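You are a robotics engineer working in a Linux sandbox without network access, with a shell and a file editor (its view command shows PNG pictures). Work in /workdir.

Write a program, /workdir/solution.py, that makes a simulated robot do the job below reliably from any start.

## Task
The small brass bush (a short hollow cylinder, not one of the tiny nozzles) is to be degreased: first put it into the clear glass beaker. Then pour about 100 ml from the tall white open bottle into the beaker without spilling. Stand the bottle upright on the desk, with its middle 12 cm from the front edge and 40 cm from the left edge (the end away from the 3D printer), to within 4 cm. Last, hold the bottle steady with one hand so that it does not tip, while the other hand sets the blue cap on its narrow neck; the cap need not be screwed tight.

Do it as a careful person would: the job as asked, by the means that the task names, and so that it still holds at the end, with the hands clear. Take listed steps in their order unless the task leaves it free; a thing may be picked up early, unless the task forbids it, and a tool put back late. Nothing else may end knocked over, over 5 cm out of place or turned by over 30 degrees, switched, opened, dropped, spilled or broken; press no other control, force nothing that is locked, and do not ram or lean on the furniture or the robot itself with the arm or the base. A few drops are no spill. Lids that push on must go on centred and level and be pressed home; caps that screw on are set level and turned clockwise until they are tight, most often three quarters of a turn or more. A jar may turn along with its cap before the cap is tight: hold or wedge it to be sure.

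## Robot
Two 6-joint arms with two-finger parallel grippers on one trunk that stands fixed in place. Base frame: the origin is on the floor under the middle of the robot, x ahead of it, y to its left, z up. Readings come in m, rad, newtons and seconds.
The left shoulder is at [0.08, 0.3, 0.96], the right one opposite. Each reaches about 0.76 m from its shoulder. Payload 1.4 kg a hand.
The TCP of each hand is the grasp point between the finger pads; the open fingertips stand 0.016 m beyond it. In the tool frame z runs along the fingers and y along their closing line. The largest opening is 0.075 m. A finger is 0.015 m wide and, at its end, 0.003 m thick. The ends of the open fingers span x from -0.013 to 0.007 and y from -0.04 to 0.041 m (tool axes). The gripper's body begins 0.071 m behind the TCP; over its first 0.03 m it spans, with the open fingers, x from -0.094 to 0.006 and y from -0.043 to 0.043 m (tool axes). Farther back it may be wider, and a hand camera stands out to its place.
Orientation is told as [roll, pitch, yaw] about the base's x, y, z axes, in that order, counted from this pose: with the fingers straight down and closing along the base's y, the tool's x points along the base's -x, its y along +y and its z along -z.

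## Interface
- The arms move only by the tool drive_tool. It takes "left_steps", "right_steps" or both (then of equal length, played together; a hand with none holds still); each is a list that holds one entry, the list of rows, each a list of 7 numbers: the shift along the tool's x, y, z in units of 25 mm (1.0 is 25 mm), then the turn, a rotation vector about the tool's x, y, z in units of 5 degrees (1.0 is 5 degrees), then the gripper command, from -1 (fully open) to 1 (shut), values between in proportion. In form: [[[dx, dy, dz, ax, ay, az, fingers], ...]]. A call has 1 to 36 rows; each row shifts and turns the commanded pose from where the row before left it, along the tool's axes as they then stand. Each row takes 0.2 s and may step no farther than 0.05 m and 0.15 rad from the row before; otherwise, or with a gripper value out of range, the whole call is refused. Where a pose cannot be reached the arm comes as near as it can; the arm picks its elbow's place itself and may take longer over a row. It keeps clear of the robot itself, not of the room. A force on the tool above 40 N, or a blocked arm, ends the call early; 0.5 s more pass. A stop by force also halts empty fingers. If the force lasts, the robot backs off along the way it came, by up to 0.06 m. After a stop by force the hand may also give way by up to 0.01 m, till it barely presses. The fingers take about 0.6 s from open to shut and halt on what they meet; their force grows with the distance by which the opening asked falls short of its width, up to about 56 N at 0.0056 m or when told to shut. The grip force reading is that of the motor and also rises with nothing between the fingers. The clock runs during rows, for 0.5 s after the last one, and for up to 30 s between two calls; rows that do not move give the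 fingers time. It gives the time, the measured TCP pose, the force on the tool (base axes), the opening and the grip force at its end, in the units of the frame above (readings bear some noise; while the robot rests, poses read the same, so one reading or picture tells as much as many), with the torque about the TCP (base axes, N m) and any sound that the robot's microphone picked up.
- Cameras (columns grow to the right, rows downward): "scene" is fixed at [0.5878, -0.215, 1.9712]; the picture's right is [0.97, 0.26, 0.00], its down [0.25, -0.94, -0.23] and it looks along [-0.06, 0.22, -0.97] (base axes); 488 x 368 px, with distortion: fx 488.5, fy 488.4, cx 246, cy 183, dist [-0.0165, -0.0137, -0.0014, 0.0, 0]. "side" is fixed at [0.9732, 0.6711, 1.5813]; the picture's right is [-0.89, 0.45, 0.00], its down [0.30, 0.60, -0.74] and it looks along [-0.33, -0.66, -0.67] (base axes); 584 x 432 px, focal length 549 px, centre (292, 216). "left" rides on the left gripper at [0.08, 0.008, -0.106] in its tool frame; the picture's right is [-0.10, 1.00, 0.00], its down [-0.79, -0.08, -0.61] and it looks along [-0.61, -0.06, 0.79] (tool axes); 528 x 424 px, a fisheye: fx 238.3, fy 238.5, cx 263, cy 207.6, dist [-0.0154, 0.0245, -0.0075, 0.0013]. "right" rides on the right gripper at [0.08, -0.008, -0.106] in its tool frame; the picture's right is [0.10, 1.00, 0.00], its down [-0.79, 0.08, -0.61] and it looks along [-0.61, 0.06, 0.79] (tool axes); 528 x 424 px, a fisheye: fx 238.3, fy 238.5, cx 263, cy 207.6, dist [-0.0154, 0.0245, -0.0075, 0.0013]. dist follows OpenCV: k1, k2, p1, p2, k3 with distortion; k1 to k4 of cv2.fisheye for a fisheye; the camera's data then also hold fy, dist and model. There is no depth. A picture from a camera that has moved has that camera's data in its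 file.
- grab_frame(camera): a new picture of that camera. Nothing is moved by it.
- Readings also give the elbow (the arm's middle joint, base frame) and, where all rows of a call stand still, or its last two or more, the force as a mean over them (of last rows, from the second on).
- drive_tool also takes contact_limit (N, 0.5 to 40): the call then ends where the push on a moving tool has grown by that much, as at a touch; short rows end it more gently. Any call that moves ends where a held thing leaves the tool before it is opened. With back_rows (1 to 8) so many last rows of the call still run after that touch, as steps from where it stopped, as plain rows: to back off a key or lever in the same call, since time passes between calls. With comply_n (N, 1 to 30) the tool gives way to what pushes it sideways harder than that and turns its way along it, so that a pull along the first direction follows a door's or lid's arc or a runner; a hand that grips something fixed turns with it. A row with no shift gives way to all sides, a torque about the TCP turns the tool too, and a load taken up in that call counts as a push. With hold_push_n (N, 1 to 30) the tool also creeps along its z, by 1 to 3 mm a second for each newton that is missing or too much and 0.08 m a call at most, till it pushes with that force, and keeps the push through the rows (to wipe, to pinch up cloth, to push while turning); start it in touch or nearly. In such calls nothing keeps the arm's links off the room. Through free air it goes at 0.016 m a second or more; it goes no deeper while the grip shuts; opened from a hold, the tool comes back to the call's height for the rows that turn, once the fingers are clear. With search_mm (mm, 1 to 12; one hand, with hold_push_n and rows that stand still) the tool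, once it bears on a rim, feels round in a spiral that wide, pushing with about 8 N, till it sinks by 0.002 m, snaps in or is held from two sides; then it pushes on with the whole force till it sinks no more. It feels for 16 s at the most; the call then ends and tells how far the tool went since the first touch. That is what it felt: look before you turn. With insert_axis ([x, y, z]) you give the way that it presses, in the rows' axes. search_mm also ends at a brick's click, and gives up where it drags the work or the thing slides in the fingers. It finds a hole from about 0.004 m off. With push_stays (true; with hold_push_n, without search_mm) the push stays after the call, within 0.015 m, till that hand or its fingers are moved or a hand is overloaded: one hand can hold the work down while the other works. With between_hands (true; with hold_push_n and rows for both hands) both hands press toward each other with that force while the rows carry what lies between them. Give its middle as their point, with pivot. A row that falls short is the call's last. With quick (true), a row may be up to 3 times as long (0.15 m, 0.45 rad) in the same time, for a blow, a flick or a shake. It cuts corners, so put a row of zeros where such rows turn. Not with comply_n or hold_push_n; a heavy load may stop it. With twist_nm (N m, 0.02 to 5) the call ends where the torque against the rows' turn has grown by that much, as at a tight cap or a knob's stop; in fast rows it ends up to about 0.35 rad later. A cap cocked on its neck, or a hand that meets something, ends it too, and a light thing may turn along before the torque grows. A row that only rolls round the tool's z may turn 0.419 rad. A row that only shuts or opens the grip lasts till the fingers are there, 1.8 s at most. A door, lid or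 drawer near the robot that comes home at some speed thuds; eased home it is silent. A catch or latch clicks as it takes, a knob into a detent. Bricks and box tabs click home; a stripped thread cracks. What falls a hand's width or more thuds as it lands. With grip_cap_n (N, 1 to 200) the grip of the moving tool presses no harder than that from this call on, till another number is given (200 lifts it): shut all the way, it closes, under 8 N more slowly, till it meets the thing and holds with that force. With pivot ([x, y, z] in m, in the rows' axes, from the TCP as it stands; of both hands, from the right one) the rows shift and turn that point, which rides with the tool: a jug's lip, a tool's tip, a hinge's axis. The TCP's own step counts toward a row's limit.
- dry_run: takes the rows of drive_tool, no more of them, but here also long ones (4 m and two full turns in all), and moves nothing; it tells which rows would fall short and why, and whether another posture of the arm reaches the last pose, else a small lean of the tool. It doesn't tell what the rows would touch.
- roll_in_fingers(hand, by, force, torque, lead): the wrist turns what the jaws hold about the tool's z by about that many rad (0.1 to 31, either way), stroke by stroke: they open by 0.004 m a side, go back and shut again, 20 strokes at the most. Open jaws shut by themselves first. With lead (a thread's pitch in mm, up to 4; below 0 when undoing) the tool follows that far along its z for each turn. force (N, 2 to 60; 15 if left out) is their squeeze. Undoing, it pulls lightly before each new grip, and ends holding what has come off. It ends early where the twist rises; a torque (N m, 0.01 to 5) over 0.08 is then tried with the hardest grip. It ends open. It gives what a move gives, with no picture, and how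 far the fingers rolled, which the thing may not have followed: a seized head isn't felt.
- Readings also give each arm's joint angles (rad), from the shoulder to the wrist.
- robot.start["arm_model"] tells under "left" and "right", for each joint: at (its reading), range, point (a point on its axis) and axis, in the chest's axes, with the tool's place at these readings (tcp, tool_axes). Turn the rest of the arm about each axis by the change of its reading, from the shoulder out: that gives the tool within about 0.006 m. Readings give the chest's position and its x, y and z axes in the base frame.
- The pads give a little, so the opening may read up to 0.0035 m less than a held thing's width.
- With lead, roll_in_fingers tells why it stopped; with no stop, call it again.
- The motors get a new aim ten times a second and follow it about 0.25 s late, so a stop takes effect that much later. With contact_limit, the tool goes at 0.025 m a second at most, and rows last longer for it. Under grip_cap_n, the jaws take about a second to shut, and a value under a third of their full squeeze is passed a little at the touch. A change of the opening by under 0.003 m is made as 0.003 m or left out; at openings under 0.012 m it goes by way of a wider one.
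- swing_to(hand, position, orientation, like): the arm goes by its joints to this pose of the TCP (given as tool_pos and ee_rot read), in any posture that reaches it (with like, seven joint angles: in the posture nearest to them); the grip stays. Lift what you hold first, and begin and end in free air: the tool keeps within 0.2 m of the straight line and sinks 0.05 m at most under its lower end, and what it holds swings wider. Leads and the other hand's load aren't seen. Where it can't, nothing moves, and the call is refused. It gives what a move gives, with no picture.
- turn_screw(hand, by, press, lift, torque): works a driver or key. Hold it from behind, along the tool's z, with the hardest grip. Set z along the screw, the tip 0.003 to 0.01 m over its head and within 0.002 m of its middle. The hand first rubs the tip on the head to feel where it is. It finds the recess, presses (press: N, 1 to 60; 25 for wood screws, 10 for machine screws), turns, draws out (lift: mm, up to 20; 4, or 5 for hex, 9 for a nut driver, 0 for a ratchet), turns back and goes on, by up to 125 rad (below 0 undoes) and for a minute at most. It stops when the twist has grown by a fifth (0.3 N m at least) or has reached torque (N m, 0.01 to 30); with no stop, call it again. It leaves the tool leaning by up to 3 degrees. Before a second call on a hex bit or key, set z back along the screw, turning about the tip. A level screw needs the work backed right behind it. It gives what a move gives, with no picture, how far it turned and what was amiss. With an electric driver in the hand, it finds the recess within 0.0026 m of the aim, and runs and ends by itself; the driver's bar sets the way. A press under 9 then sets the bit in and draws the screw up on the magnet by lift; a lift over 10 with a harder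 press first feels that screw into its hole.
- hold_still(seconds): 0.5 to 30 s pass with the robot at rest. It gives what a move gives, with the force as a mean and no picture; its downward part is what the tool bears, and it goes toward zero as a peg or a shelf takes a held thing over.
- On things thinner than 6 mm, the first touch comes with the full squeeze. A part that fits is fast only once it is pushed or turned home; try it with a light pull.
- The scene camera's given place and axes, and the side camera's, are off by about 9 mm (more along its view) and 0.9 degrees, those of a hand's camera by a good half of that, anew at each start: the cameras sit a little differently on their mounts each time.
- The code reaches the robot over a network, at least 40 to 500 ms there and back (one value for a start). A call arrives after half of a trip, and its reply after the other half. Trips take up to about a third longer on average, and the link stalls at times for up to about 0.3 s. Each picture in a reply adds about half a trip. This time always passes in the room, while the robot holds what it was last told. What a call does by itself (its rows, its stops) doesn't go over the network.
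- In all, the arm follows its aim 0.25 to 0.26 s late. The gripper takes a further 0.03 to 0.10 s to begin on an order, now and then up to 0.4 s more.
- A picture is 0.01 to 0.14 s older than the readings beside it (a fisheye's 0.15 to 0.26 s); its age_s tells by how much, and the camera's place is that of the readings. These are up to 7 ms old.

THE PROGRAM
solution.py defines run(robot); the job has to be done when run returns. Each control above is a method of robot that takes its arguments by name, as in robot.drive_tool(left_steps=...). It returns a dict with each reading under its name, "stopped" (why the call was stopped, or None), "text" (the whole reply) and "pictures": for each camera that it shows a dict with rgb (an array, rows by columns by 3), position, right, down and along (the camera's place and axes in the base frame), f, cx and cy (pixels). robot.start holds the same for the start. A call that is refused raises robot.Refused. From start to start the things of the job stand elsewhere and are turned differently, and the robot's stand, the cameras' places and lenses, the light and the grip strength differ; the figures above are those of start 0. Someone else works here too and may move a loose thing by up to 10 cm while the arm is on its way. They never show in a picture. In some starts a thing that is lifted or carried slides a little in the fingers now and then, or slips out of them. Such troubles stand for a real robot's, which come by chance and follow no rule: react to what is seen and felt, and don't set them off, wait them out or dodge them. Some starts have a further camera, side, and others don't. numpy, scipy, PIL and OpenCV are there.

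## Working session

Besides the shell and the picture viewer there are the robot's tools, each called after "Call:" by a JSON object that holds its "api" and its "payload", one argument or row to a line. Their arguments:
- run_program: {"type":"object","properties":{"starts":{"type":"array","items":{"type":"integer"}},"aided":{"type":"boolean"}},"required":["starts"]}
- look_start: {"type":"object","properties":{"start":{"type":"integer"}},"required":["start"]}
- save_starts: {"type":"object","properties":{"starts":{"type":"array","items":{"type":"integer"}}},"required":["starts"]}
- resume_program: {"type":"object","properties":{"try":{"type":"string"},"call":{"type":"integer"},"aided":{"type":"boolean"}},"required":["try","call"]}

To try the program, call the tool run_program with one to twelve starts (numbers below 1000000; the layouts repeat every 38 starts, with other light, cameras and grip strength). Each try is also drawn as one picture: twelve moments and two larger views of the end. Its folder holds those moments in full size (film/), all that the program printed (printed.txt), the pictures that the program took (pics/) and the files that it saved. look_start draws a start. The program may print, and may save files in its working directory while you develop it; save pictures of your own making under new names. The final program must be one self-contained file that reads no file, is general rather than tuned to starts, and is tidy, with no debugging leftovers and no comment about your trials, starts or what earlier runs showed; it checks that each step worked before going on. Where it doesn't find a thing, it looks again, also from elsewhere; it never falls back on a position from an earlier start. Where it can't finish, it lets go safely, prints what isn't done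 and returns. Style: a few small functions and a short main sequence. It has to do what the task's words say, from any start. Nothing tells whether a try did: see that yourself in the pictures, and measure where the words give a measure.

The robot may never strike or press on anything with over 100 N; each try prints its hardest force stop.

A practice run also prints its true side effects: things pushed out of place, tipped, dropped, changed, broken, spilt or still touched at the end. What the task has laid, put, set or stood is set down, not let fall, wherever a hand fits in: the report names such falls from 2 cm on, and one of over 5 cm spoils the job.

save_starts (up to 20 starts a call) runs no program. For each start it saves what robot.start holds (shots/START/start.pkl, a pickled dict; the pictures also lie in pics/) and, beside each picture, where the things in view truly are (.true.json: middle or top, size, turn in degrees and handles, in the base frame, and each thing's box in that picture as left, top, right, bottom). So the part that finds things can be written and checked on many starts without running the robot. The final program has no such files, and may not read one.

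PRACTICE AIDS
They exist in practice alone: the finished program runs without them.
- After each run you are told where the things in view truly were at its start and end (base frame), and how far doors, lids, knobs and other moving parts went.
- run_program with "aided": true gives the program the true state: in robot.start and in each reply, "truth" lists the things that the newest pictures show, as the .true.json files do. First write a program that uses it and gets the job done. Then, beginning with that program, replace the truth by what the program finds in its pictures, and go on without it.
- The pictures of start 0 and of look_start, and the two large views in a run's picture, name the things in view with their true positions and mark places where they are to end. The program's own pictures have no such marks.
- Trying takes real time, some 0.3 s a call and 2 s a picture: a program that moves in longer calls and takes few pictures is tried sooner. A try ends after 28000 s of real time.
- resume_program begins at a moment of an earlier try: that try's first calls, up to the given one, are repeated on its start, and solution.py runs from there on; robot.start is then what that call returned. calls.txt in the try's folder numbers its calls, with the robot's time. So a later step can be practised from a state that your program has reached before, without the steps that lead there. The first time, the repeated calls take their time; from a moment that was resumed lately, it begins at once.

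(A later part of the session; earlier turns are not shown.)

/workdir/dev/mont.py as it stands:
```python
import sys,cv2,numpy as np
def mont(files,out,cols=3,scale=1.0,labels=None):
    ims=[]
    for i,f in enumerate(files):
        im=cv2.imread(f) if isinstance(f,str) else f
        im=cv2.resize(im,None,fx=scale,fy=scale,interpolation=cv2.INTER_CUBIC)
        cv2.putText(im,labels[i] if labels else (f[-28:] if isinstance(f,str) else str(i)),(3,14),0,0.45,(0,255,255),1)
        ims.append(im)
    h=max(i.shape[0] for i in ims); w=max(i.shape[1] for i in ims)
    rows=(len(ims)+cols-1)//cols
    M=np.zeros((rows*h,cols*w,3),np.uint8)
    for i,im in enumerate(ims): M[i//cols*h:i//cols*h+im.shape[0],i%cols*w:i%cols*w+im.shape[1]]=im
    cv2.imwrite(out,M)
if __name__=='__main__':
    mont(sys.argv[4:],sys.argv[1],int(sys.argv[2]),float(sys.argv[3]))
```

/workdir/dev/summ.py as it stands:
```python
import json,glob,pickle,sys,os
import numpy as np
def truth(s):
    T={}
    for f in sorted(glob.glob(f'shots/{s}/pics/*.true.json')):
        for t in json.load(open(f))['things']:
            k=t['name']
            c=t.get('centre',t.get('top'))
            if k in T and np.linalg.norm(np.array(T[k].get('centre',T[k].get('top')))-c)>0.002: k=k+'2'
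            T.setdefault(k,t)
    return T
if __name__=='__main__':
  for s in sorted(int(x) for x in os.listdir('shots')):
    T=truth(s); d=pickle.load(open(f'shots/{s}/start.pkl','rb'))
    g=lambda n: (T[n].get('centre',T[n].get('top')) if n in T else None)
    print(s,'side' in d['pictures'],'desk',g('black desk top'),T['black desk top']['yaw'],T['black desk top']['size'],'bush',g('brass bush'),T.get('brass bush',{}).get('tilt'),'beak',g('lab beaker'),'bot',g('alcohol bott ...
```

```bash
cd /workdir
cat > dev/kin.py <<'E'
import numpy as np, pickle
from scipy.spatial.transform import Rotation as Rot
from scipy.optimize import least_squares
R0=np.diag([-1.,1,-1])
class Arm:
    def __init__(s,m,chest=(0,0,0.96)):
        k=[0,1,3,4,5,6]
        s.at=np.array(m['at'])[k]; s.rng=np.array(m['range'])[k]; s.pt=np.array(m['point'])[k]+chest
        s.ax=np.array(m['axis'])[k]; s.ax/=np.linalg.norm(s.ax,axis=1)[:,None]
        s.tcp=np.array(m['tcp'])+chest; s.R=Rot.from_matrix(np.array(m['tool_axes']).T).as_matrix()
    def fk(s,q,full=False):
        R=np.eye(3); t=np.zeros(3); P=[];A=[]
        for i in range(6):
            P.append(R@s.pt[i]+t);A.append(R@s.ax[i])
            Ri=Rot.from_rotvec(s.ax[i]*(q[i]-s.at[i])).as_matrix()
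            t=t+R@(s.pt[i]-Ri@s.pt[i]); R=R@Ri
        if full: return R@s.tcp+t,R@s.R,np.array(P),np.array(A)
        return R@s.tcp+t,R@s.R
    def ik(s,p,R,q=None,it=40):
        q=s.at.copy() if q is None else np.array(q,float)
        for _ in range(it):
            pp,RR,P,A=s.fk(q,True)
            e=np.r_[p-pp,0.2*Rot.from_matrix(R@RR.T).as_rotvec()]
            if np.linalg.norm(e)<1e-4: break
            J=np.r_[np.cross(A,pp-P).T,0.2*A.T]
            dq=J.T@np.linalg.solve(J@J.T+1e-4*np.eye(6),e)
            q=np.clip(q+dq*min(1,0.5/np.abs(dq).max()),s.rng[:,0],s.rng[:,1])
        return q,np.linalg.norm(e)
def ori(yaw,tilt,roll=0):
    return Rot.from_euler('z',yaw).as_matrix()@Rot.from_euler('y',-tilt).as_matrix()@R0@Rot.from_euler('z',roll).as_matrix()
def arms(s=0):
    d=pickle.load(open(f'/workdir/shots/{s}/start.pkl','rb'))
    return {h:Arm(d['arm_model'][h]) for h in ('left','right')}
if __name__=='__main__':
    A=arms()['left']
    print(A.fk([-0.009, 0.674, 0.96, 1.51, 1.485, -0.37])[0], Rot.from_matrix(A.fk([-0.009, 0.674, 0.96, 1.51, 1.485, -0.37])[1]@R0).as_euler('xyz'))
    for z in (0.76,0.82,0.86,0.92,1.0,1.1):
        out=[]
        for tilt in (0,10,20,30,45,60,75,90):
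            ok=[r for r in np.arange(0.05,0.85,0.01) if A.ik(np.array([0.06+r,0.3,z]),ori(0,np.radians(tilt)))[1]<1e-3]
            out.append(f'{tilt}:{min(ok):.2f}-{max(ok):.2f}' if ok else f'{tilt}:-')
        print(z,' '.join(out))
E
python3 dev/kin.py; python3 - <<'E'
import sys,pickle; sys.path.insert(0,'/workdir/dev')
import os; os.chdir('/workdir')
from summ import truth
import numpy as np
for s in range(38):
    T=truth(s); d=pickle.load(open(f'shots/{s}/start.pkl','rb'))
    D=np.array(T['black desk top']['top'][:2]); goal=D+[-0.18,-0.02]
    L=np.array([0.06,0.3]);R=np.array([0.06,-0.3])
    g=lambda n:np.array(T[n]['centre'][:2])
    f=lambda p,S:'%.2f/%+3.0f'%(np.linalg.norm(p-S),np.degrees(np.arctan2(*(p-S)[::-1])))
    n=np.linalg.norm
    print(s,'L bush',f(g('brass bush'),L),'beak',f(g('lab beaker'),L),'cap',f(g('alcohol bottle cap'),L),'goal',f(goal,L),'| R bot',f(g('alcohol bottle'),R),'beak',f(g('lab beaker'),R),'goal',f(goal,R),'| bush-beak %.3f cap-beak %.3f cap-bot %.3f cap-goal %.3f beak-goal %.3f bot-beak %.3f'%(n(g('brass bush')-g('lab beaker')),n(g('alcohol bottle cap')-g('lab beaker')),n(g('alcohol bottle cap')-g('alcohol bottle')),n(g('alcohol bottle cap')-goal),n(g('lab beaker')-goal),n(g('lab beaker')-g('alcohol bottle'))), np.round(d['right_tool_pos'],2))
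E
```

```text
[0.45139555 0.30515451 0.96969358] [-0.08095911 -0.02866779 -0.35976703]
0.76 0:0.06-0.49 10:0.10-0.53 20:0.14-0.57 30:0.19-0.61 45:0.25-0.67 60:0.32-0.72 75:0.46-0.74 90:0.58-0.75
0.82 0:0.05-0.48 10:0.05-0.52 20:0.05-0.56 30:0.08-0.61 45:0.22-0.67 60:0.29-0.72 75:0.40-0.75 90:0.55-0.76
0.86 0:0.05-0.47 10:0.05-0.51 20:0.05-0.55 30:0.06-0.60 45:0.13-0.66 60:0.27-0.72 75:0.33-0.75 90:0.52-0.77
0.92 0:0.05-0.44 10:0.05-0.49 20:0.05-0.53 30:0.05-0.58 45:0.10-0.65 60:0.17-0.71 75:0.30-0.75 90:0.43-0.77
1.0 0:0.09-0.35 10:0.07-0.43 20:0.06-0.49 30:0.05-0.54 45:0.05-0.61 60:0.11-0.68 75:0.19-0.73 90:0.24-0.77
1.1 0:- 10:- 20:0.19-0.36 30:0.12-0.46 45:0.07-0.54 60:0.05-0.62 75:0.07-0.69 90:0.18-0.74
0 L bush 0.71/-12 beak 0.50/-21 cap 0.60/-32 goal 0.65/-38 | R bot 0.56/+16 beak 0.63/+42 goal 0.55/+21 | bush-beak 0.231 cap-beak 0.147 cap-bot 0.132 cap-goal 0.080 beak-goal 0.226 bot-beak 0.279 [ 0.4  -0.3   0.88]
1 L bush 0.63/-14 beak 0.55/-28 cap 0.44/-36 goal 0.57/-44 | R bot 0.36/+28 beak 0.59/+35 goal 0.46/+26 | bush-beak 0.167 cap-beak 0.127 cap-bot 0.176 cap-goal 0.150 beak-goal 0.156 bot-beak 0.238 [ 0.4  -0.3   0.88]
2 L bush 0.70/-23 beak 0.48/-39 cap 0.50/-47 goal 0.55/-55 | R bot 0.32/+36 beak 0.48/+39 goal 0.34/+26 | bush-beak 0.268 cap-beak 0.077 cap-bot 0.094 cap-goal 0.087 beak-goal 0.163 bot-beak 0.161 [ 0.4  -0.3   0.88]
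3 L bush 0.67/ -9 beak 0.54/-21 cap 0.57/-34 goal 0.61/-41 | R bot 0.43/+21 beak 0.65/+39 goal 0.50/+23 | bush-beak 0.181 cap-beak 0.131 cap-bot 0.144 cap-goal 0.080 beak-goal 0.211 bot-beak 0.274 [ 0.4  -0.3   0.89]
4 L bush 0.66/-13 beak 0.52/-20 cap 0.49/-33 goal 0.61/-41 | R bot 0.51/+24 beak 0.65/+41 goal 0.50/+23 | bush-beak 0.158 cap-beak 0.118 cap-bot 0.140 cap-goal 0.146 beak-goal 0.228 bot-beak 0.218 [ 0.4  -0.3   0.88]
5 L bush 0.70/-31 beak 0.60/-27 cap 0.54/-41 goal 0.61/-41 | R bot 0.53/+22 beak 0.62/+31 goal 0.50/+23 | bush-beak 0.105 cap-beak 0.146 cap-bot 0.091 cap-goal 0.068 beak-goal 0.144 bot-beak 0.131 [ 0.4  -0.3   0.88]
6 L bush 0.69/-16 beak 0.68/-25 cap 0.60/-32 goal 0.65/-38 | R bot 0.47/+21 beak 0.69/+27 goal 0.55/+21 | bush-beak 0.105 cap-beak 0.118 cap-bot 0.130 cap-goal 0.080 beak-goal 0.159 bot-beak 0.234 [ 0.4  -0.3   0.88]
7 L bush 0.66/-24 beak 0.54/-39 cap 0.42/-52 goal 0.55/-55 | R bot 0.33/+34 beak 0.49/+32 goal 0.34/+26 | bush-beak 0.202 cap-beak 0.155 cap-bot 0.083 cap-goal 0.125 beak-goal 0.151 bot-beak 0.160 [ 0.4  -0.3   0.88]
8 L bush 0.76/-31 beak 0.54/-40 cap 0.56/-50 goal 0.61/-48 | R bot 0.42/ +7 beak 0.49/+32 goal 0.44/+20 | bush-beak 0.244 cap-beak 0.102 cap-bot 0.135 cap-goal 0.053 beak-goal 0.105 bot-beak 0.207 [ 0.4  -0.3   0.88]
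9 L bush 0.69/-20 beak 0.55/-23 cap 0.61/-32 goal 0.65/-38 | R bot 0.49/+12 beak 0.64/+37 goal 0.55/+21 | bush-beak 0.144 cap-beak 0.109 cap-bot 0.179 cap-goal 0.080 beak-goal 0.189 bot-beak 0.285 [ 0.39 -0.3   0.88]
10 L bush 0.66/-24 beak 0.57/-21 cap 0.50/-34 goal 0.61/-41 | R bot 0.43/+17 beak 0.66/+37 goal 0.50/+23 | bush-beak 0.090 cap-beak 0.143 cap-bot 0.191 cap-goal 0.130 beak-goal 0.208 bot-beak 0.291 [ 0.4  -0.3   0.88]
11 L bush 0.61/-20 beak 0.56/-44 cap 0.46/-53 goal 0.50/-65 | R bot 0.24/+28 beak 0.46/+28 goal 0.26/+36 | bush-beak 0.252 cap-beak 0.125 cap-bot 0.131 cap-goal 0.104 beak-goal 0.202 bot-beak 0.212 [ 0.39 -0.3   0.88]
12 L bush 0.65/-12 beak 0.64/-24 cap 0.55/-30 goal 0.58/-37 | R bot 0.47/+20 beak 0.68/+30 goal 0.52/+29 | bush-beak 0.144 cap-beak 0.110 cap-bot 0.174 cap-goal 0.082 beak-goal 0.153 bot-beak 0.226 [ 0.4  -0.3   0.88]
13 L bush 0.72/-20 beak 0.35/-22 cap 0.46/-36 goal 0.47/-48 | R bot 0.33/+44 beak 0.57/+55 goal 0.40/+39 | bush-beak 0.369 cap-beak 0.146 cap-bot 0.170 cap-goal 0.099 beak-goal 0.221 bot-beak 0.260 [ 0.4  -0.3   0.88]
14 L bush 0.53/-21 beak 0.54/-30 cap 0.49/-43 goal 0.61/-48 | R bot 0.42/+15 beak 0.57/+36 goal 0.44/+20 | bush-beak 0.080 cap-beak 0.126 cap-bot 0.160 cap-goal 0.123 beak-goal 0.191 bot-beak 0.233 [ 0.4  -0.3   0.88]
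15 L bush 0.70/ -6 beak 0.53/-19 cap 0.53/-31 goal 0.58/-37 | R bot 0.53/+28 beak 0.66/+40 goal 0.52/+29 | bush-beak 0.220 cap-beak 0.107 cap-bot 0.082 cap-goal 0.080 beak-goal 0.180 bot-beak 0.179 [ 0.4  -0.3   0.88]
16 L bush 0.74/-27 beak 0.65/-12 cap 0.59/-33 goal 0.57/-44 | R bot 0.37/+24 beak 0.78/+36 goal 0.46/+26 | bush-beak 0.195 cap-beak 0.228 cap-bot 0.204 cap-goal 0.115 beak-goal 0.342 bot-beak 0.429 [ 0.39 -0.3   0.88]
17 L bush 0.71/ -6 beak 0.51/-15 cap 0.44/-30 goal 0.47/-40 | R bot 0.47/+54 beak 0.68/+44 goal 0.47/+40 | bush-beak 0.223 cap-beak 0.140 cap-bot 0.113 cap-goal 0.084 beak-goal 0.216 bot-beak 0.237 [ 0.39 -0.3   0.89]
18 L bush 0.66/-18 beak 0.60/-25 cap 0.59/-39 goal 0.61/-48 | R bot 0.37/+27 beak 0.65/+32 goal 0.44/+20 | bush-beak 0.094 cap-beak 0.140 cap-bot 0.148 cap-goal 0.096 beak-goal 0.236 bot-beak 0.280 [ 0.4  -0.3   0.88]
19 L bush 0.62/-33 beak 0.53/-25 cap 0.51/-39 goal 0.57/-44 | R bot 0.48/+16 beak 0.61/+38 goal 0.46/+26 | bush-beak 0.114 cap-beak 0.132 cap-bot 0.159 cap-goal 0.082 beak-goal 0.190 bot-beak 0.241 [ 0.4  -0.3   0.88]
20 L bush 0.64/-30 beak 0.51/-32 cap 0.60/-38 goal 0.64/-44 | R bot 0.42/+25 beak 0.54/+37 goal 0.48/+18 | bush-beak 0.134 cap-beak 0.104 cap-bot 0.095 cap-goal 0.080 beak-goal 0.180 bot-beak 0.153 [ 0.4  -0.3   0.88]
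21 L bush 0.73/-32 beak 0.56/-27 cap 0.55/-49 goal 0.61/-48 | R bot 0.46/+10 beak 0.61/+34 goal 0.44/+20 | bush-beak 0.175 cap-beak 0.217 cap-bot 0.132 cap-goal 0.059 beak-goal 0.216 bot-beak 0.268 [ 0.4  -0.3   0.88]
22 L bush 0.53/-18 beak 0.46/-30 cap 0.52/-46 goal 0.57/-44 | R bot 0.36/+19 beak 0.54/+43 goal 0.46/+26 | bush-beak 0.128 cap-beak 0.155 cap-bot 0.105 cap-goal 0.055 beak-goal 0.175 bot-beak 0.260 [ 0.4  -0.3   0.88]
23 L bush 0.65/-19 beak 0.73/-23 cap 0.62/-31 goal 0.65/-38 | R bot 0.51/+31 beak 0.74/+25 goal 0.55/+21 | bush-beak 0.094 cap-beak 0.145 cap-bot 0.098 cap-goal 0.083 beak-goal 0.201 bot-beak 0.243 [ 0.39 -0.3   0.88]
24 L bush 0.66/-24 beak 0.60/-34 cap 0.50/-43 goal 0.61/-48 | R bot 0.37/+22 beak 0.56/+28 goal 0.44/+20 | bush-beak 0.126 cap-beak 0.136 cap-bot 0.120 cap-goal 0.121 beak-goal 0.140 bot-beak 0.192 [ 0.4  -0.3   0.88]
25 L bush 0.72/-10 beak 0.66/-20 cap 0.51/-26 goal 0.62/-34 | R bot 0.52/+26 beak 0.72/+31 goal 0.57/+26 | bush-beak 0.137 cap-beak 0.158 cap-bot 0.153 cap-goal 0.136 beak-goal 0.163 bot-beak 0.211 [ 0.39 -0.3   0.88]
26 L bush 0.68/-15 beak 0.31/-32 cap 0.41/-41 goal 0.47/-48 | R bot 0.33/+32 beak 0.51/+58 goal 0.40/+39 | bush-beak 0.392 cap-beak 0.112 cap-bot 0.155 cap-goal 0.080 beak-goal 0.188 bot-beak 0.255 [ 0.4  -0.3   0.88]
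27 L bush 0.67/-17 beak 0.51/-25 cap 0.51/-45 goal 0.57/-44 | R bot 0.47/+21 beak 0.60/+40 goal 0.46/+26 | bush-beak 0.182 cap-beak 0.175 cap-bot 0.111 cap-goal 0.067 beak-goal 0.196 bot-beak 0.219 [ 0.4  -0.3   0.88]
28 L bush 0.61/-11 beak 0.59/-21 cap 0.51/-36 goal 0.58/-37 | R bot 0.54/+21 beak 0.67/+35 goal 0.52/+29 | bush-beak 0.106 cap-beak 0.164 cap-bot 0.146 cap-goal 0.072 beak-goal 0.164 bot-beak 0.203 [ 0.4  -0.3   0.88]
29 L bush 0.61/-23 beak 0.55/-32 cap 0.51/-45 goal 0.57/-44 | R bot 0.39/+21 beak 0.56/+34 goal 0.46/+26 | bush-beak 0.107 cap-beak 0.125 cap-bot 0.096 cap-goal 0.062 beak-goal 0.119 bot-beak 0.196 [ 0.4  -0.3   0.88]
30 L bush 0.72/-15 beak 0.77/-22 cap 0.60/-27 goal 0.58/-37 | R bot 0.46/+32 beak 0.78/+24 goal 0.52/+29 | bush-beak 0.097 cap-beak 0.179 cap-bot 0.164 cap-goal 0.108 beak-goal 0.259 bot-beak 0.327 [ 0.39 -0.3   0.88]
31 L bush 0.66/-26 beak 0.49/-35 cap 0.58/-45 goal 0.64/-44 | R bot 0.41/+10 beak 0.51/+39 goal 0.48/+18 | bush-beak 0.200 cap-beak 0.136 cap-bot 0.116 cap-goal 0.061 beak-goal 0.181 bot-beak 0.251 [ 0.4  -0.3   0.88]
32 L bush 0.70/-15 beak 0.68/-30 cap 0.59/-33 goal 0.61/-41 | R bot 0.49/ +6 beak 0.64/+24 goal 0.50/+23 | bush-beak 0.185 cap-beak 0.092 cap-bot 0.233 cap-goal 0.088 beak-goal 0.138 bot-beak 0.233 [ 0.4  -0.3   0.88]
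33 L bush 0.70/-14 beak 0.63/-24 cap 0.57/-34 goal 0.61/-41 | R bot 0.51/+13 beak 0.67/+31 goal 0.50/+23 | bush-beak 0.140 cap-beak 0.119 cap-bot 0.168 cap-goal 0.081 beak-goal 0.183 bot-beak 0.242 [ 0.4  -0.3   0.88]
34 L bush 0.71/-14 beak 0.59/-29 cap 0.54/-37 goal 0.57/-44 | R bot 0.40/+33 beak 0.60/+31 goal 0.46/+26 | bush-beak 0.212 cap-beak 0.090 cap-bot 0.111 cap-goal 0.082 beak-goal 0.151 bot-beak 0.199 [ 0.4  -0.3   0.88]
35 L bush 0.69/-22 beak 0.60/-18 cap 0.45/-29 goal 0.47/-40 | R bot 0.47/+52 beak 0.71/+36 goal 0.47/+40 | bush-beak 0.110 cap-beak 0.183 cap-bot 0.099 cap-goal 0.085 beak-goal 0.241 bot-beak 0.282 [ 0.4  -0.3   0.88]
36 L bush 0.58/-21 beak 0.55/-38 cap 0.45/-45 goal 0.48/-57 | R bot 0.25/+35 beak 0.51/+31 goal 0.33/+38 | bush-beak 0.174 cap-beak 0.118 cap-bot 0.172 cap-goal 0.098 beak-goal 0.184 bot-beak 0.254 [ 0.3  -0.3   0.88]
37 L bush 0.70/-21 beak 0.45/-30 cap 0.49/-43 goal 0.54/-40 | R bot 0.40/+22 beak 0.54/+44 goal 0.48/+31 | bush-beak 0.271 cap-beak 0.110 cap-bot 0.118 cap-goal 0.053 beak-goal 0.125 bot-beak 0.225 [ 0.4  -0.3   0.88]
```

```bash
cd /workdir
cat > dev/b.sh <<'E'
#!/bin/bash
cd /workdir; cat dev/lib.py dev/$1.py > solution.py; python3 -m py_compile solution.py
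E
chmod +x dev/b.sh
cat > dev/lib.py <<'E'
import numpy as np, json, pickle, cv2
from scipy.spatial.transform import Rotation as Rot
np.set_printoptions(precision=4,suppress=True,linewidth=200)
R0=np.diag([-1.,1,-1]); D=np.radians; UP=np.array([0,0,1.])
def rv(v): return Rot.from_rotvec(v).as_matrix()
def lg(R): return Rot.from_matrix(R).as_rotvec()
def ori(yaw,tilt,roll=0):
    return rv([0,0,yaw])@rv([0,-tilt,0])@R0@rv([0,0,roll])
class Arm:
    def __init__(s,W,name):
        s.W=W; s.name=name; m=W.r['arm_model'][name] if 'arm_model' in W.r else pickle.load(open('/workdir/shots/0/start.pkl','rb'))['arm_model'][name]
        chest=np.array(W.r['chest position'])
        k=[0,1,3,4,5,6]
        s.at=np.array(m['at'])[k]; s.rng=np.array(m['range'])[k]; s.pt=np.array(m['point'])[k]+chest
        s.ax=np.array(m['axis'])[k]; s.ax/=np.linalg.norm(s.ax,axis=1)[:,None]
        s.tcp=np.array(m['tcp'])+chest; s.R0=Rot.from_matrix(np.array(m['tool_axes']).T).as_matrix()
        s.g=-1. if s.width>0.072 else 1.
    @property
    def p(s): return np.array(s.W.r[s.name+'_tool_pos'])
    @property
    def R(s): return Rot.from_euler('xyz',s.W.r[s.name+'_ee_rot']).as_matrix()@R0
    @property
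    def q(s): return np.array(s.W.r[s.name+'_joint angles'])[[0,1,3,4,5,6]]
    @property
    def width(s): return s.W.r[s.name+'_grip_width']
    @property
    def F(s): return np.array(s.W.r[s.name+'_ft_force'])
    def fk(s,q,full=False):
        R=np.eye(3); t=np.zeros(3); P=[];A=[]
        for i in range(6):
            P.append(R@s.pt[i]+t);A.append(R@s.ax[i])
            Ri=rv(s.ax[i]*(q[i]-s.at[i]))
            t=t+R@(s.pt[i]-Ri@s.pt[i]); R=R@Ri
        if full: return R@s.tcp+t,R@s.R0,np.array(P),np.array(A)
        return R@s.tcp+t,R@s.R0
    def ik(s,p,R,q=None,it=60):
        q=s.q if q is None else np.array(q,float)
        for _ in range(it):
            pp,RR,P,A=s.fk(q,True)
            e=np.r_[p-pp,0.2*lg(R@RR.T)]
            if np.linalg.norm(e)<1e-4: break
            J=np.r_[np.cross(A,pp-P).T,0.2*A.T]
            dq=J.T@np.linalg.solve(J@J.T+1e-4*np.eye(6),e)
            q=np.clip(q+dq*min(1,0.5/np.abs(dq).max()),s.rng[:,0],s.rng[:,1])
        return q,np.linalg.norm(e)
    def az(s,p): return np.arctan2(p[1]-s.pt[0][1],p[0]-s.pt[0][0])
    def play(s,poses,**kw):
        p,R=s.p,s.R; rows=[]
        for p1,R1 in poses:
            rows.append([*(R.T@(p1-p)/0.025),*(lg(R.T@R1)/D(5)),s.g]); p,R=p1,R1
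        rows=[[float(x) for x in r] for r in rows]
        for i in range(0,len(rows),36):
            r=s.W.r=s.W.robot.drive_tool(**{s.name+'_steps':[rows[i:i+36]]},**kw)
            if r['stopped']: print('STOP',s.name,r['stopped']); return r['stopped']
    def line(s,p,R=None,v=0.03,w=0.1,**kw):
        R=s.R if R is None else R; p=np.array(p,float)
        d=lg(s.R.T@R); n=int(max(np.linalg.norm(p-s.p)/v,np.linalg.norm(d)/w))+1
        return s.play([(s.p+(p-s.p)*t,s.R@rv(d*t)) for t in np.arange(1,n+1)/n],**kw)
    def goto(s,p,R,v=0.035,w=0.11,**kw):
        q1,e=s.ik(np.array(p),R); q0=s.q
        if e>1e-3: print('IK err',e,q1)
        n=1
        while True:
            P=[(s.p,s.R)]+[s.fk(q0+(q1-q0)*t) for t in np.arange(1,n+1)/n]
            if all(np.linalg.norm(a[0]-b[0])<v and np.linalg.norm(lg(a[1].T@b[1]))<w for a,b in zip(P,P[1:])): break
            n+=1
        return s.play(P[1:],**kw)
    def settle(s,p,R,tol=0.001,n=4):
        for i in range(n):
            if np.linalg.norm(p-s.p)<tol and np.linalg.norm(lg(R.T@s.R))<0.01: break
            s.line(p,R)
    def grip(s,g,**kw):
        s.g=g; s.W.r=s.W.robot.drive_tool(**{s.name+'_steps':[[[0,0,0,0,0,0,g]]]},**kw)
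    def say(s,t=''):
        r=s.W.r; print(t,s.name,r['time'],s.p,r[s.name+'_ee_rot'],'F',s.F,'M',r[s.name+'_moment'],'w',s.width,r[s.name+'_grip_force'],s.q)
class World:
    def __init__(s,robot):
        s.robot=robot; s.r=robot.start; s.L=Arm(s,'left'); s.R=Arm(s,'right'); s.T={}; s.note(s.r); s.n=0
    def note(s,r):
        for t in r.get('truth',[]): s.T[t['name']]=t
    def pos(s,n): return np.array(s.T[n].get('centre',s.T[n].get('top')))
    def pic(s,c,tag=None):
        r=s.robot.grab_frame(camera=c); s.note(r); P=r['pictures'][c]
        s.n+=1
        pickle.dump(dict(pic=P,r={k:v for k,v in s.r.items() if k not in('pictures','text')},truth=r.get('truth'),cam=c,tag=tag),open(f'p{s.n:03d}_{c}_{tag}.pkl','wb'))
        return P
E
cat > dev/e1.py <<'E'
def run(robot):
    W=World(robot); L,R=W.L,W.R
    # left hand shown to the right camera from its side
    L.goto([0.45,0.3,1.05],ori(0,D(40))); 
    L.goto([0.45,0.05,1.08],ori(0,D(45))); L.say()
    R.goto([0.42,-0.3,1.05],ori(0,D(40)))
    R.goto([0.40,-0.13,1.19],ori(D(80),D(55))); R.say()
    W.pic('right','open'); W.pic('side','open'); W.pic('left','open')
    L.grip(1); W.pic('right','shut'); W.pic('left','shut')
    L.grip(0.5); W.pic('left','half');L.say()
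    L.goto([0.45,0.05,1.08],ori(0,D(45),D(80))); L.say();W.pic('right','roll'); W.pic('side','roll')
    L.grip(-1);W.pic('right','roll')
    L.goto([0.45,0.05,1.08],ori(0,D(45),D(-80))); L.say();W.pic('right','roll2'); W.pic('side','roll2')
E
dev/b.sh e1
```

```text
(no output)
```

Call:
{"api": "run_program", "payload": {
  "starts": [0],
  "aided": true
}}

```text
start 0: the program ran to its end; ended at 24 s after 20 calls; force stops 0; side effects: none; picture: runs/004_start0/film.png
truly, at the start (base frame, m): brass bush middle [0.754, 0.148, 0.758], turned 34.0 degrees; lab beaker middle [0.525, 0.121, 0.797], turned 68.0 degrees; alcohol bottle middle [0.6, -0.148, 0.827], turned -15.0 degrees; black desk top top [0.75, -0.08, 0.75], turned -90.0 degrees; alcohol bottle cap middle [0.566, -0.02, 0.758], turned -90.0 degrees; sticky note middle [0.512, -0.284, 0.754], its own corners [[0.471, -0.25, 0.753], [0.477, -0.325, 0.753], [0.552, -0.319, 0.754], [0.546, -0.244, 0.754]], 100% lying open; sticky note pad middle [0.511, -0.285, 0.751], turned -85.0 degrees; rubber grommet middle [0.58, 0.423, 0.753], turned 0.0 degrees; pennant key tag middle [0.608, 0.208, 0.753], turned -137.0 degrees; spray cap middle [0.506, -0.528, 0.764], turned -90.0 degrees; spray button middle [0.678, -0.39, 0.858], slid to -0.0 (shut 0.0, open 0.004); spray bottle middle [0.678, -0.39, 0.798], turned -142.0 degrees; pencil middle [0.677, -0.324, 0.754], turned -108.0 degrees; printed test tower middle [0.736, -0.338, 0.871], turned -82.0 degrees; pennant key tag middle [0.7, 0.187, 0.753], turned -142.0 degrees; nozzle packet middle [0.718, -0.152, 0.757], turned -140.0 degrees
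truly, at the end (base frame, m): brass bush middle [0.754, 0.148, 0.758], turned 34.0 degrees; lab beaker middle [0.525, 0.121, 0.797], turned 68.0 degrees; alcohol bottle middle [0.6, -0.148, 0.827], turned -15.0 degrees; black desk top top [0.75, -0.08, 0.75], turned -90.0 degrees; alcohol bottle cap middle [0.566, -0.02, 0.758], turned -90.0 degrees; pennant key tag middle [0.608, 0.208, 0.753], turned -137.0 degrees; pennant key tag middle [0.7, 0.187, 0.753], turned -142.0 degrees
truly, parts that move: spray button slides from 0 (shut) to 4 (open) mm: -0 at the start, -0 to -0 on the way, -0 at the end; head end stop slides from 0 (shut) to 2 (open) mm: -0 at the start, -0 to -0 on the way, -0 at the end; print head slides from 0 (shut) to 170 (open) mm: 0 at the start, 0 to 0 on the way, 0 at the end
 left 4.3 [0.4492 0.0511 1.0838] [-0.007, -0.796, 0.0] F [-5.1  6.4 -5.5] M [-0.07, -0.07, -0.06] w 0.0751 0.1 [0.689 0.326 1.166 0.977 2.037 0.52 ]
IK err 0.04271589117385077 [ 0.1875  0.3881  0.5998  1.5359  0.6981 -0.9855]
 right 9.8 [ 0.426  -0.1301  1.206 ] [-0.285, -0.997, 1.614] F [-7.7 -0.7 -8. ] M [-0.03, -0.04, -0.1] w 0.0751 0.0 [ 0.176  0.342  0.674  1.489  0.705 -0.979]
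 left 13.0 [0.4489 0.0514 1.0835] [-0.002, -0.794, -0.002] F [ 0.3  0.7 -0.3] M [0.0, 0.01, -0.02] w 0.0189 0.1 [0.689 0.328 1.161 0.986 2.039 0.522]
 left 16.4 [0.45   0.0498 1.0829] [0.778, -0.14, -1.442] F [-0.5  1.8  0.1] M [-0.05, 0.07, -0.02] w 0.0189 0.1 [ 0.812  0.372  1.194  0.965  2.105 -0.745]
 left 24.1 [0.4491 0.0469 1.0745] [-0.77, -0.147, 1.438] F [ 1.6 -2.9  2.6] M [0.14, -0.02, 0.04] w 0.0751 0.0 [0.651 0.131 1.538 0.813 2.023 1.873]
```

```bash
cd /workdir; ls runs/004_start0 runs/004_start0/pics; cd runs/004_start0/pics; python3 /workdir/dev/mont.py /workdir/v/a.png 3 1.2 $(ls 0[0-9][0-9]_right.png | tail -n +2) $(ls 0*_left.png | tail -n +2) 
```

```text
runs/004_start0:
calls.txt
film
film.png
p001_right_open.pkl
p002_side_open.pkl
p003_left_open.pkl
p004_right_shut.pkl
p005_left_shut.pkl
p006_left_half.pkl
p007_right_roll.pkl
p008_side_roll.pkl
p009_right_roll.pkl
p010_right_roll2.pkl
p011_side_roll2.pkl
pics
printed.txt
solution.py

runs/004_start0/pics:
000_left.json
000_left.png
000_right.json
000_right.png
000_scene.json
000_scene.png
000_side.json
000_side.png
006_right.json
006_right.png
007_side.json
007_side.png
008_left.json
008_left.png
011_right.json
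011_right.png
012_left.json
012_left.png
014_left.json
014_left.png
016_right.json
016_right.png
017_side.json
017_side.png
020_right.json
020_right.png
023_right.json
023_right.png
024_side.json
024_side.png
```

View /workdir/v/a.png

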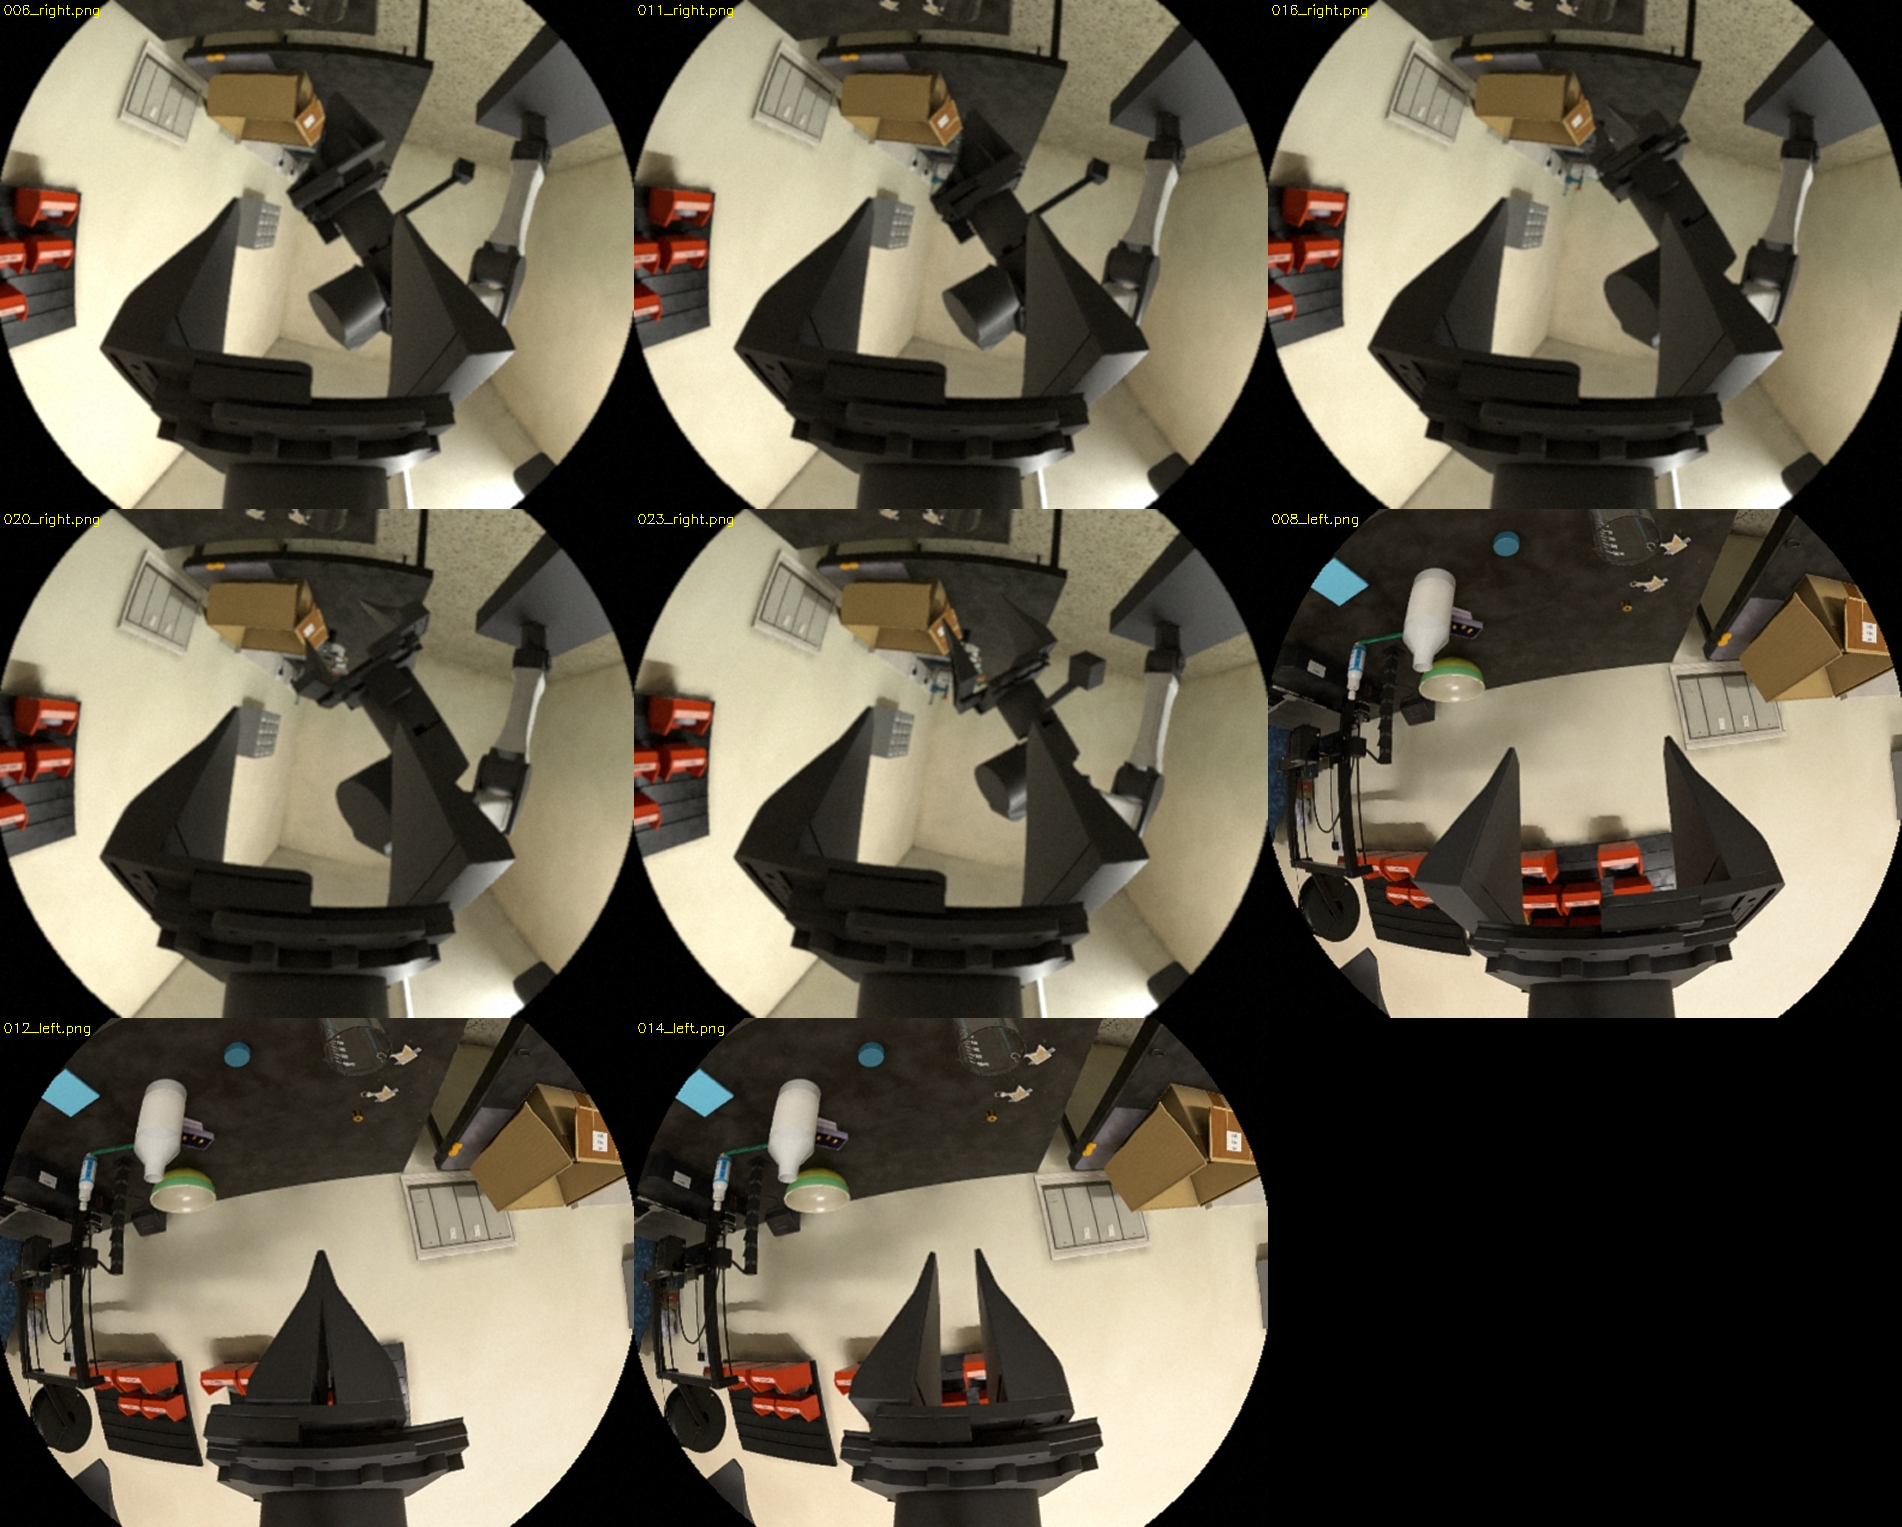

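```bash
cd /workdir; cat > dev/cam.py <<'E'
import numpy as np, cv2, pickle, glob
from scipy.spatial.transform import Rotation as Rot
R0=np.diag([-1.,1,-1])
def camR(P): 
    return Rot.from_matrix(np.array([P['right'],P['down'],P['along']]).T).as_matrix()
def projc(P,c):
    d=P.get('dist'); f=np.array([P['f'],P.get('fy',P['f'])]); c0=np.array([P['cx'],P['cy']])
    if P.get('model')=='fisheye':
        r=np.hypot(c[...,0],c[...,1])+1e-12; t=np.arctan2(r,c[...,2]); t2=t*t
        td=t*(1+t2*(d[0]+t2*(d[1]+t2*(d[2]+t2*d[3]))))
        return c[...,:2]*(td/r)[...,None]*f+c0
    x,y=c[...,0]/c[...,2],c[...,1]/c[...,2]
    if d is not None:
        r2=x*x+y*y; k=1+r2*(d[0]+r2*(d[1]+r2*d[4]))
        x,y=x*k+2*d[2]*x*y+d[3]*(r2+2*x*x),y*k+d[2]*(r2+2*y*y)+2*d[3]*x*y
    return np.stack([x,y],-1)*f+c0
def proj(P,X): return projc(P,(np.asarray(X)-P['position'])@camR(P))
def tool(r,h): return np.array(r[h+'_tool_pos']),Rot.from_euler('xyz',r[h+'_ee_rot']).as_matrix()@R0
def load(run,pat='*'):
    return [dict(pickle.load(open(f,'rb')),file=f) for f in sorted(glob.glob(f'/workdir/runs/{run}*/p{pat}.pkl'))]
def warp(P,X):
    uv=proj(P,X).astype(np.float32); return cv2.remap(P['rgb'],uv[...,0],uv[...,1],cv2.INTER_CUBIC)
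def gam(im,g=0.5): return (255*(im/255.)**g).astype(np.uint8)[...,::-1].copy()
E
cat > dev/t.py <<'E'
from cam import *
from mont import mont
ims=[]
for n,ax,off in (('004',0,0),('001',0,-0.04),('009',1,-0.04),('007',1,-0.04)):
    d=load('004',n+'*')[0]; p,R=tool(d['r'],'left')
    a,b=np.meshgrid(np.arange(-0.14,0.12,0.0005),np.arange(0.04,-0.26,-0.0005))
    X=np.stack([a,0*a+off,b],-1) if ax==0 else np.stack([0*a+off,a,b],-1)
    im=gam(warp(d['pic'],p+X@R.T))
    for k in np.arange(-0.14,0.12,0.02):
        for j in np.arange(0.04,-0.26,-0.02): cv2.circle(im,(round((k+0.14)/0.0005),round((0.04-j)/0.0005)),3 if abs(k)<1e-6 or abs(j)<1e-6 else 1,(0,0,255),-1)
    ims.append(im)
mont(ims,'/workdir/v/a.png',4,1)
E
cd dev; python3 t.py
```

```text
(no output)
```

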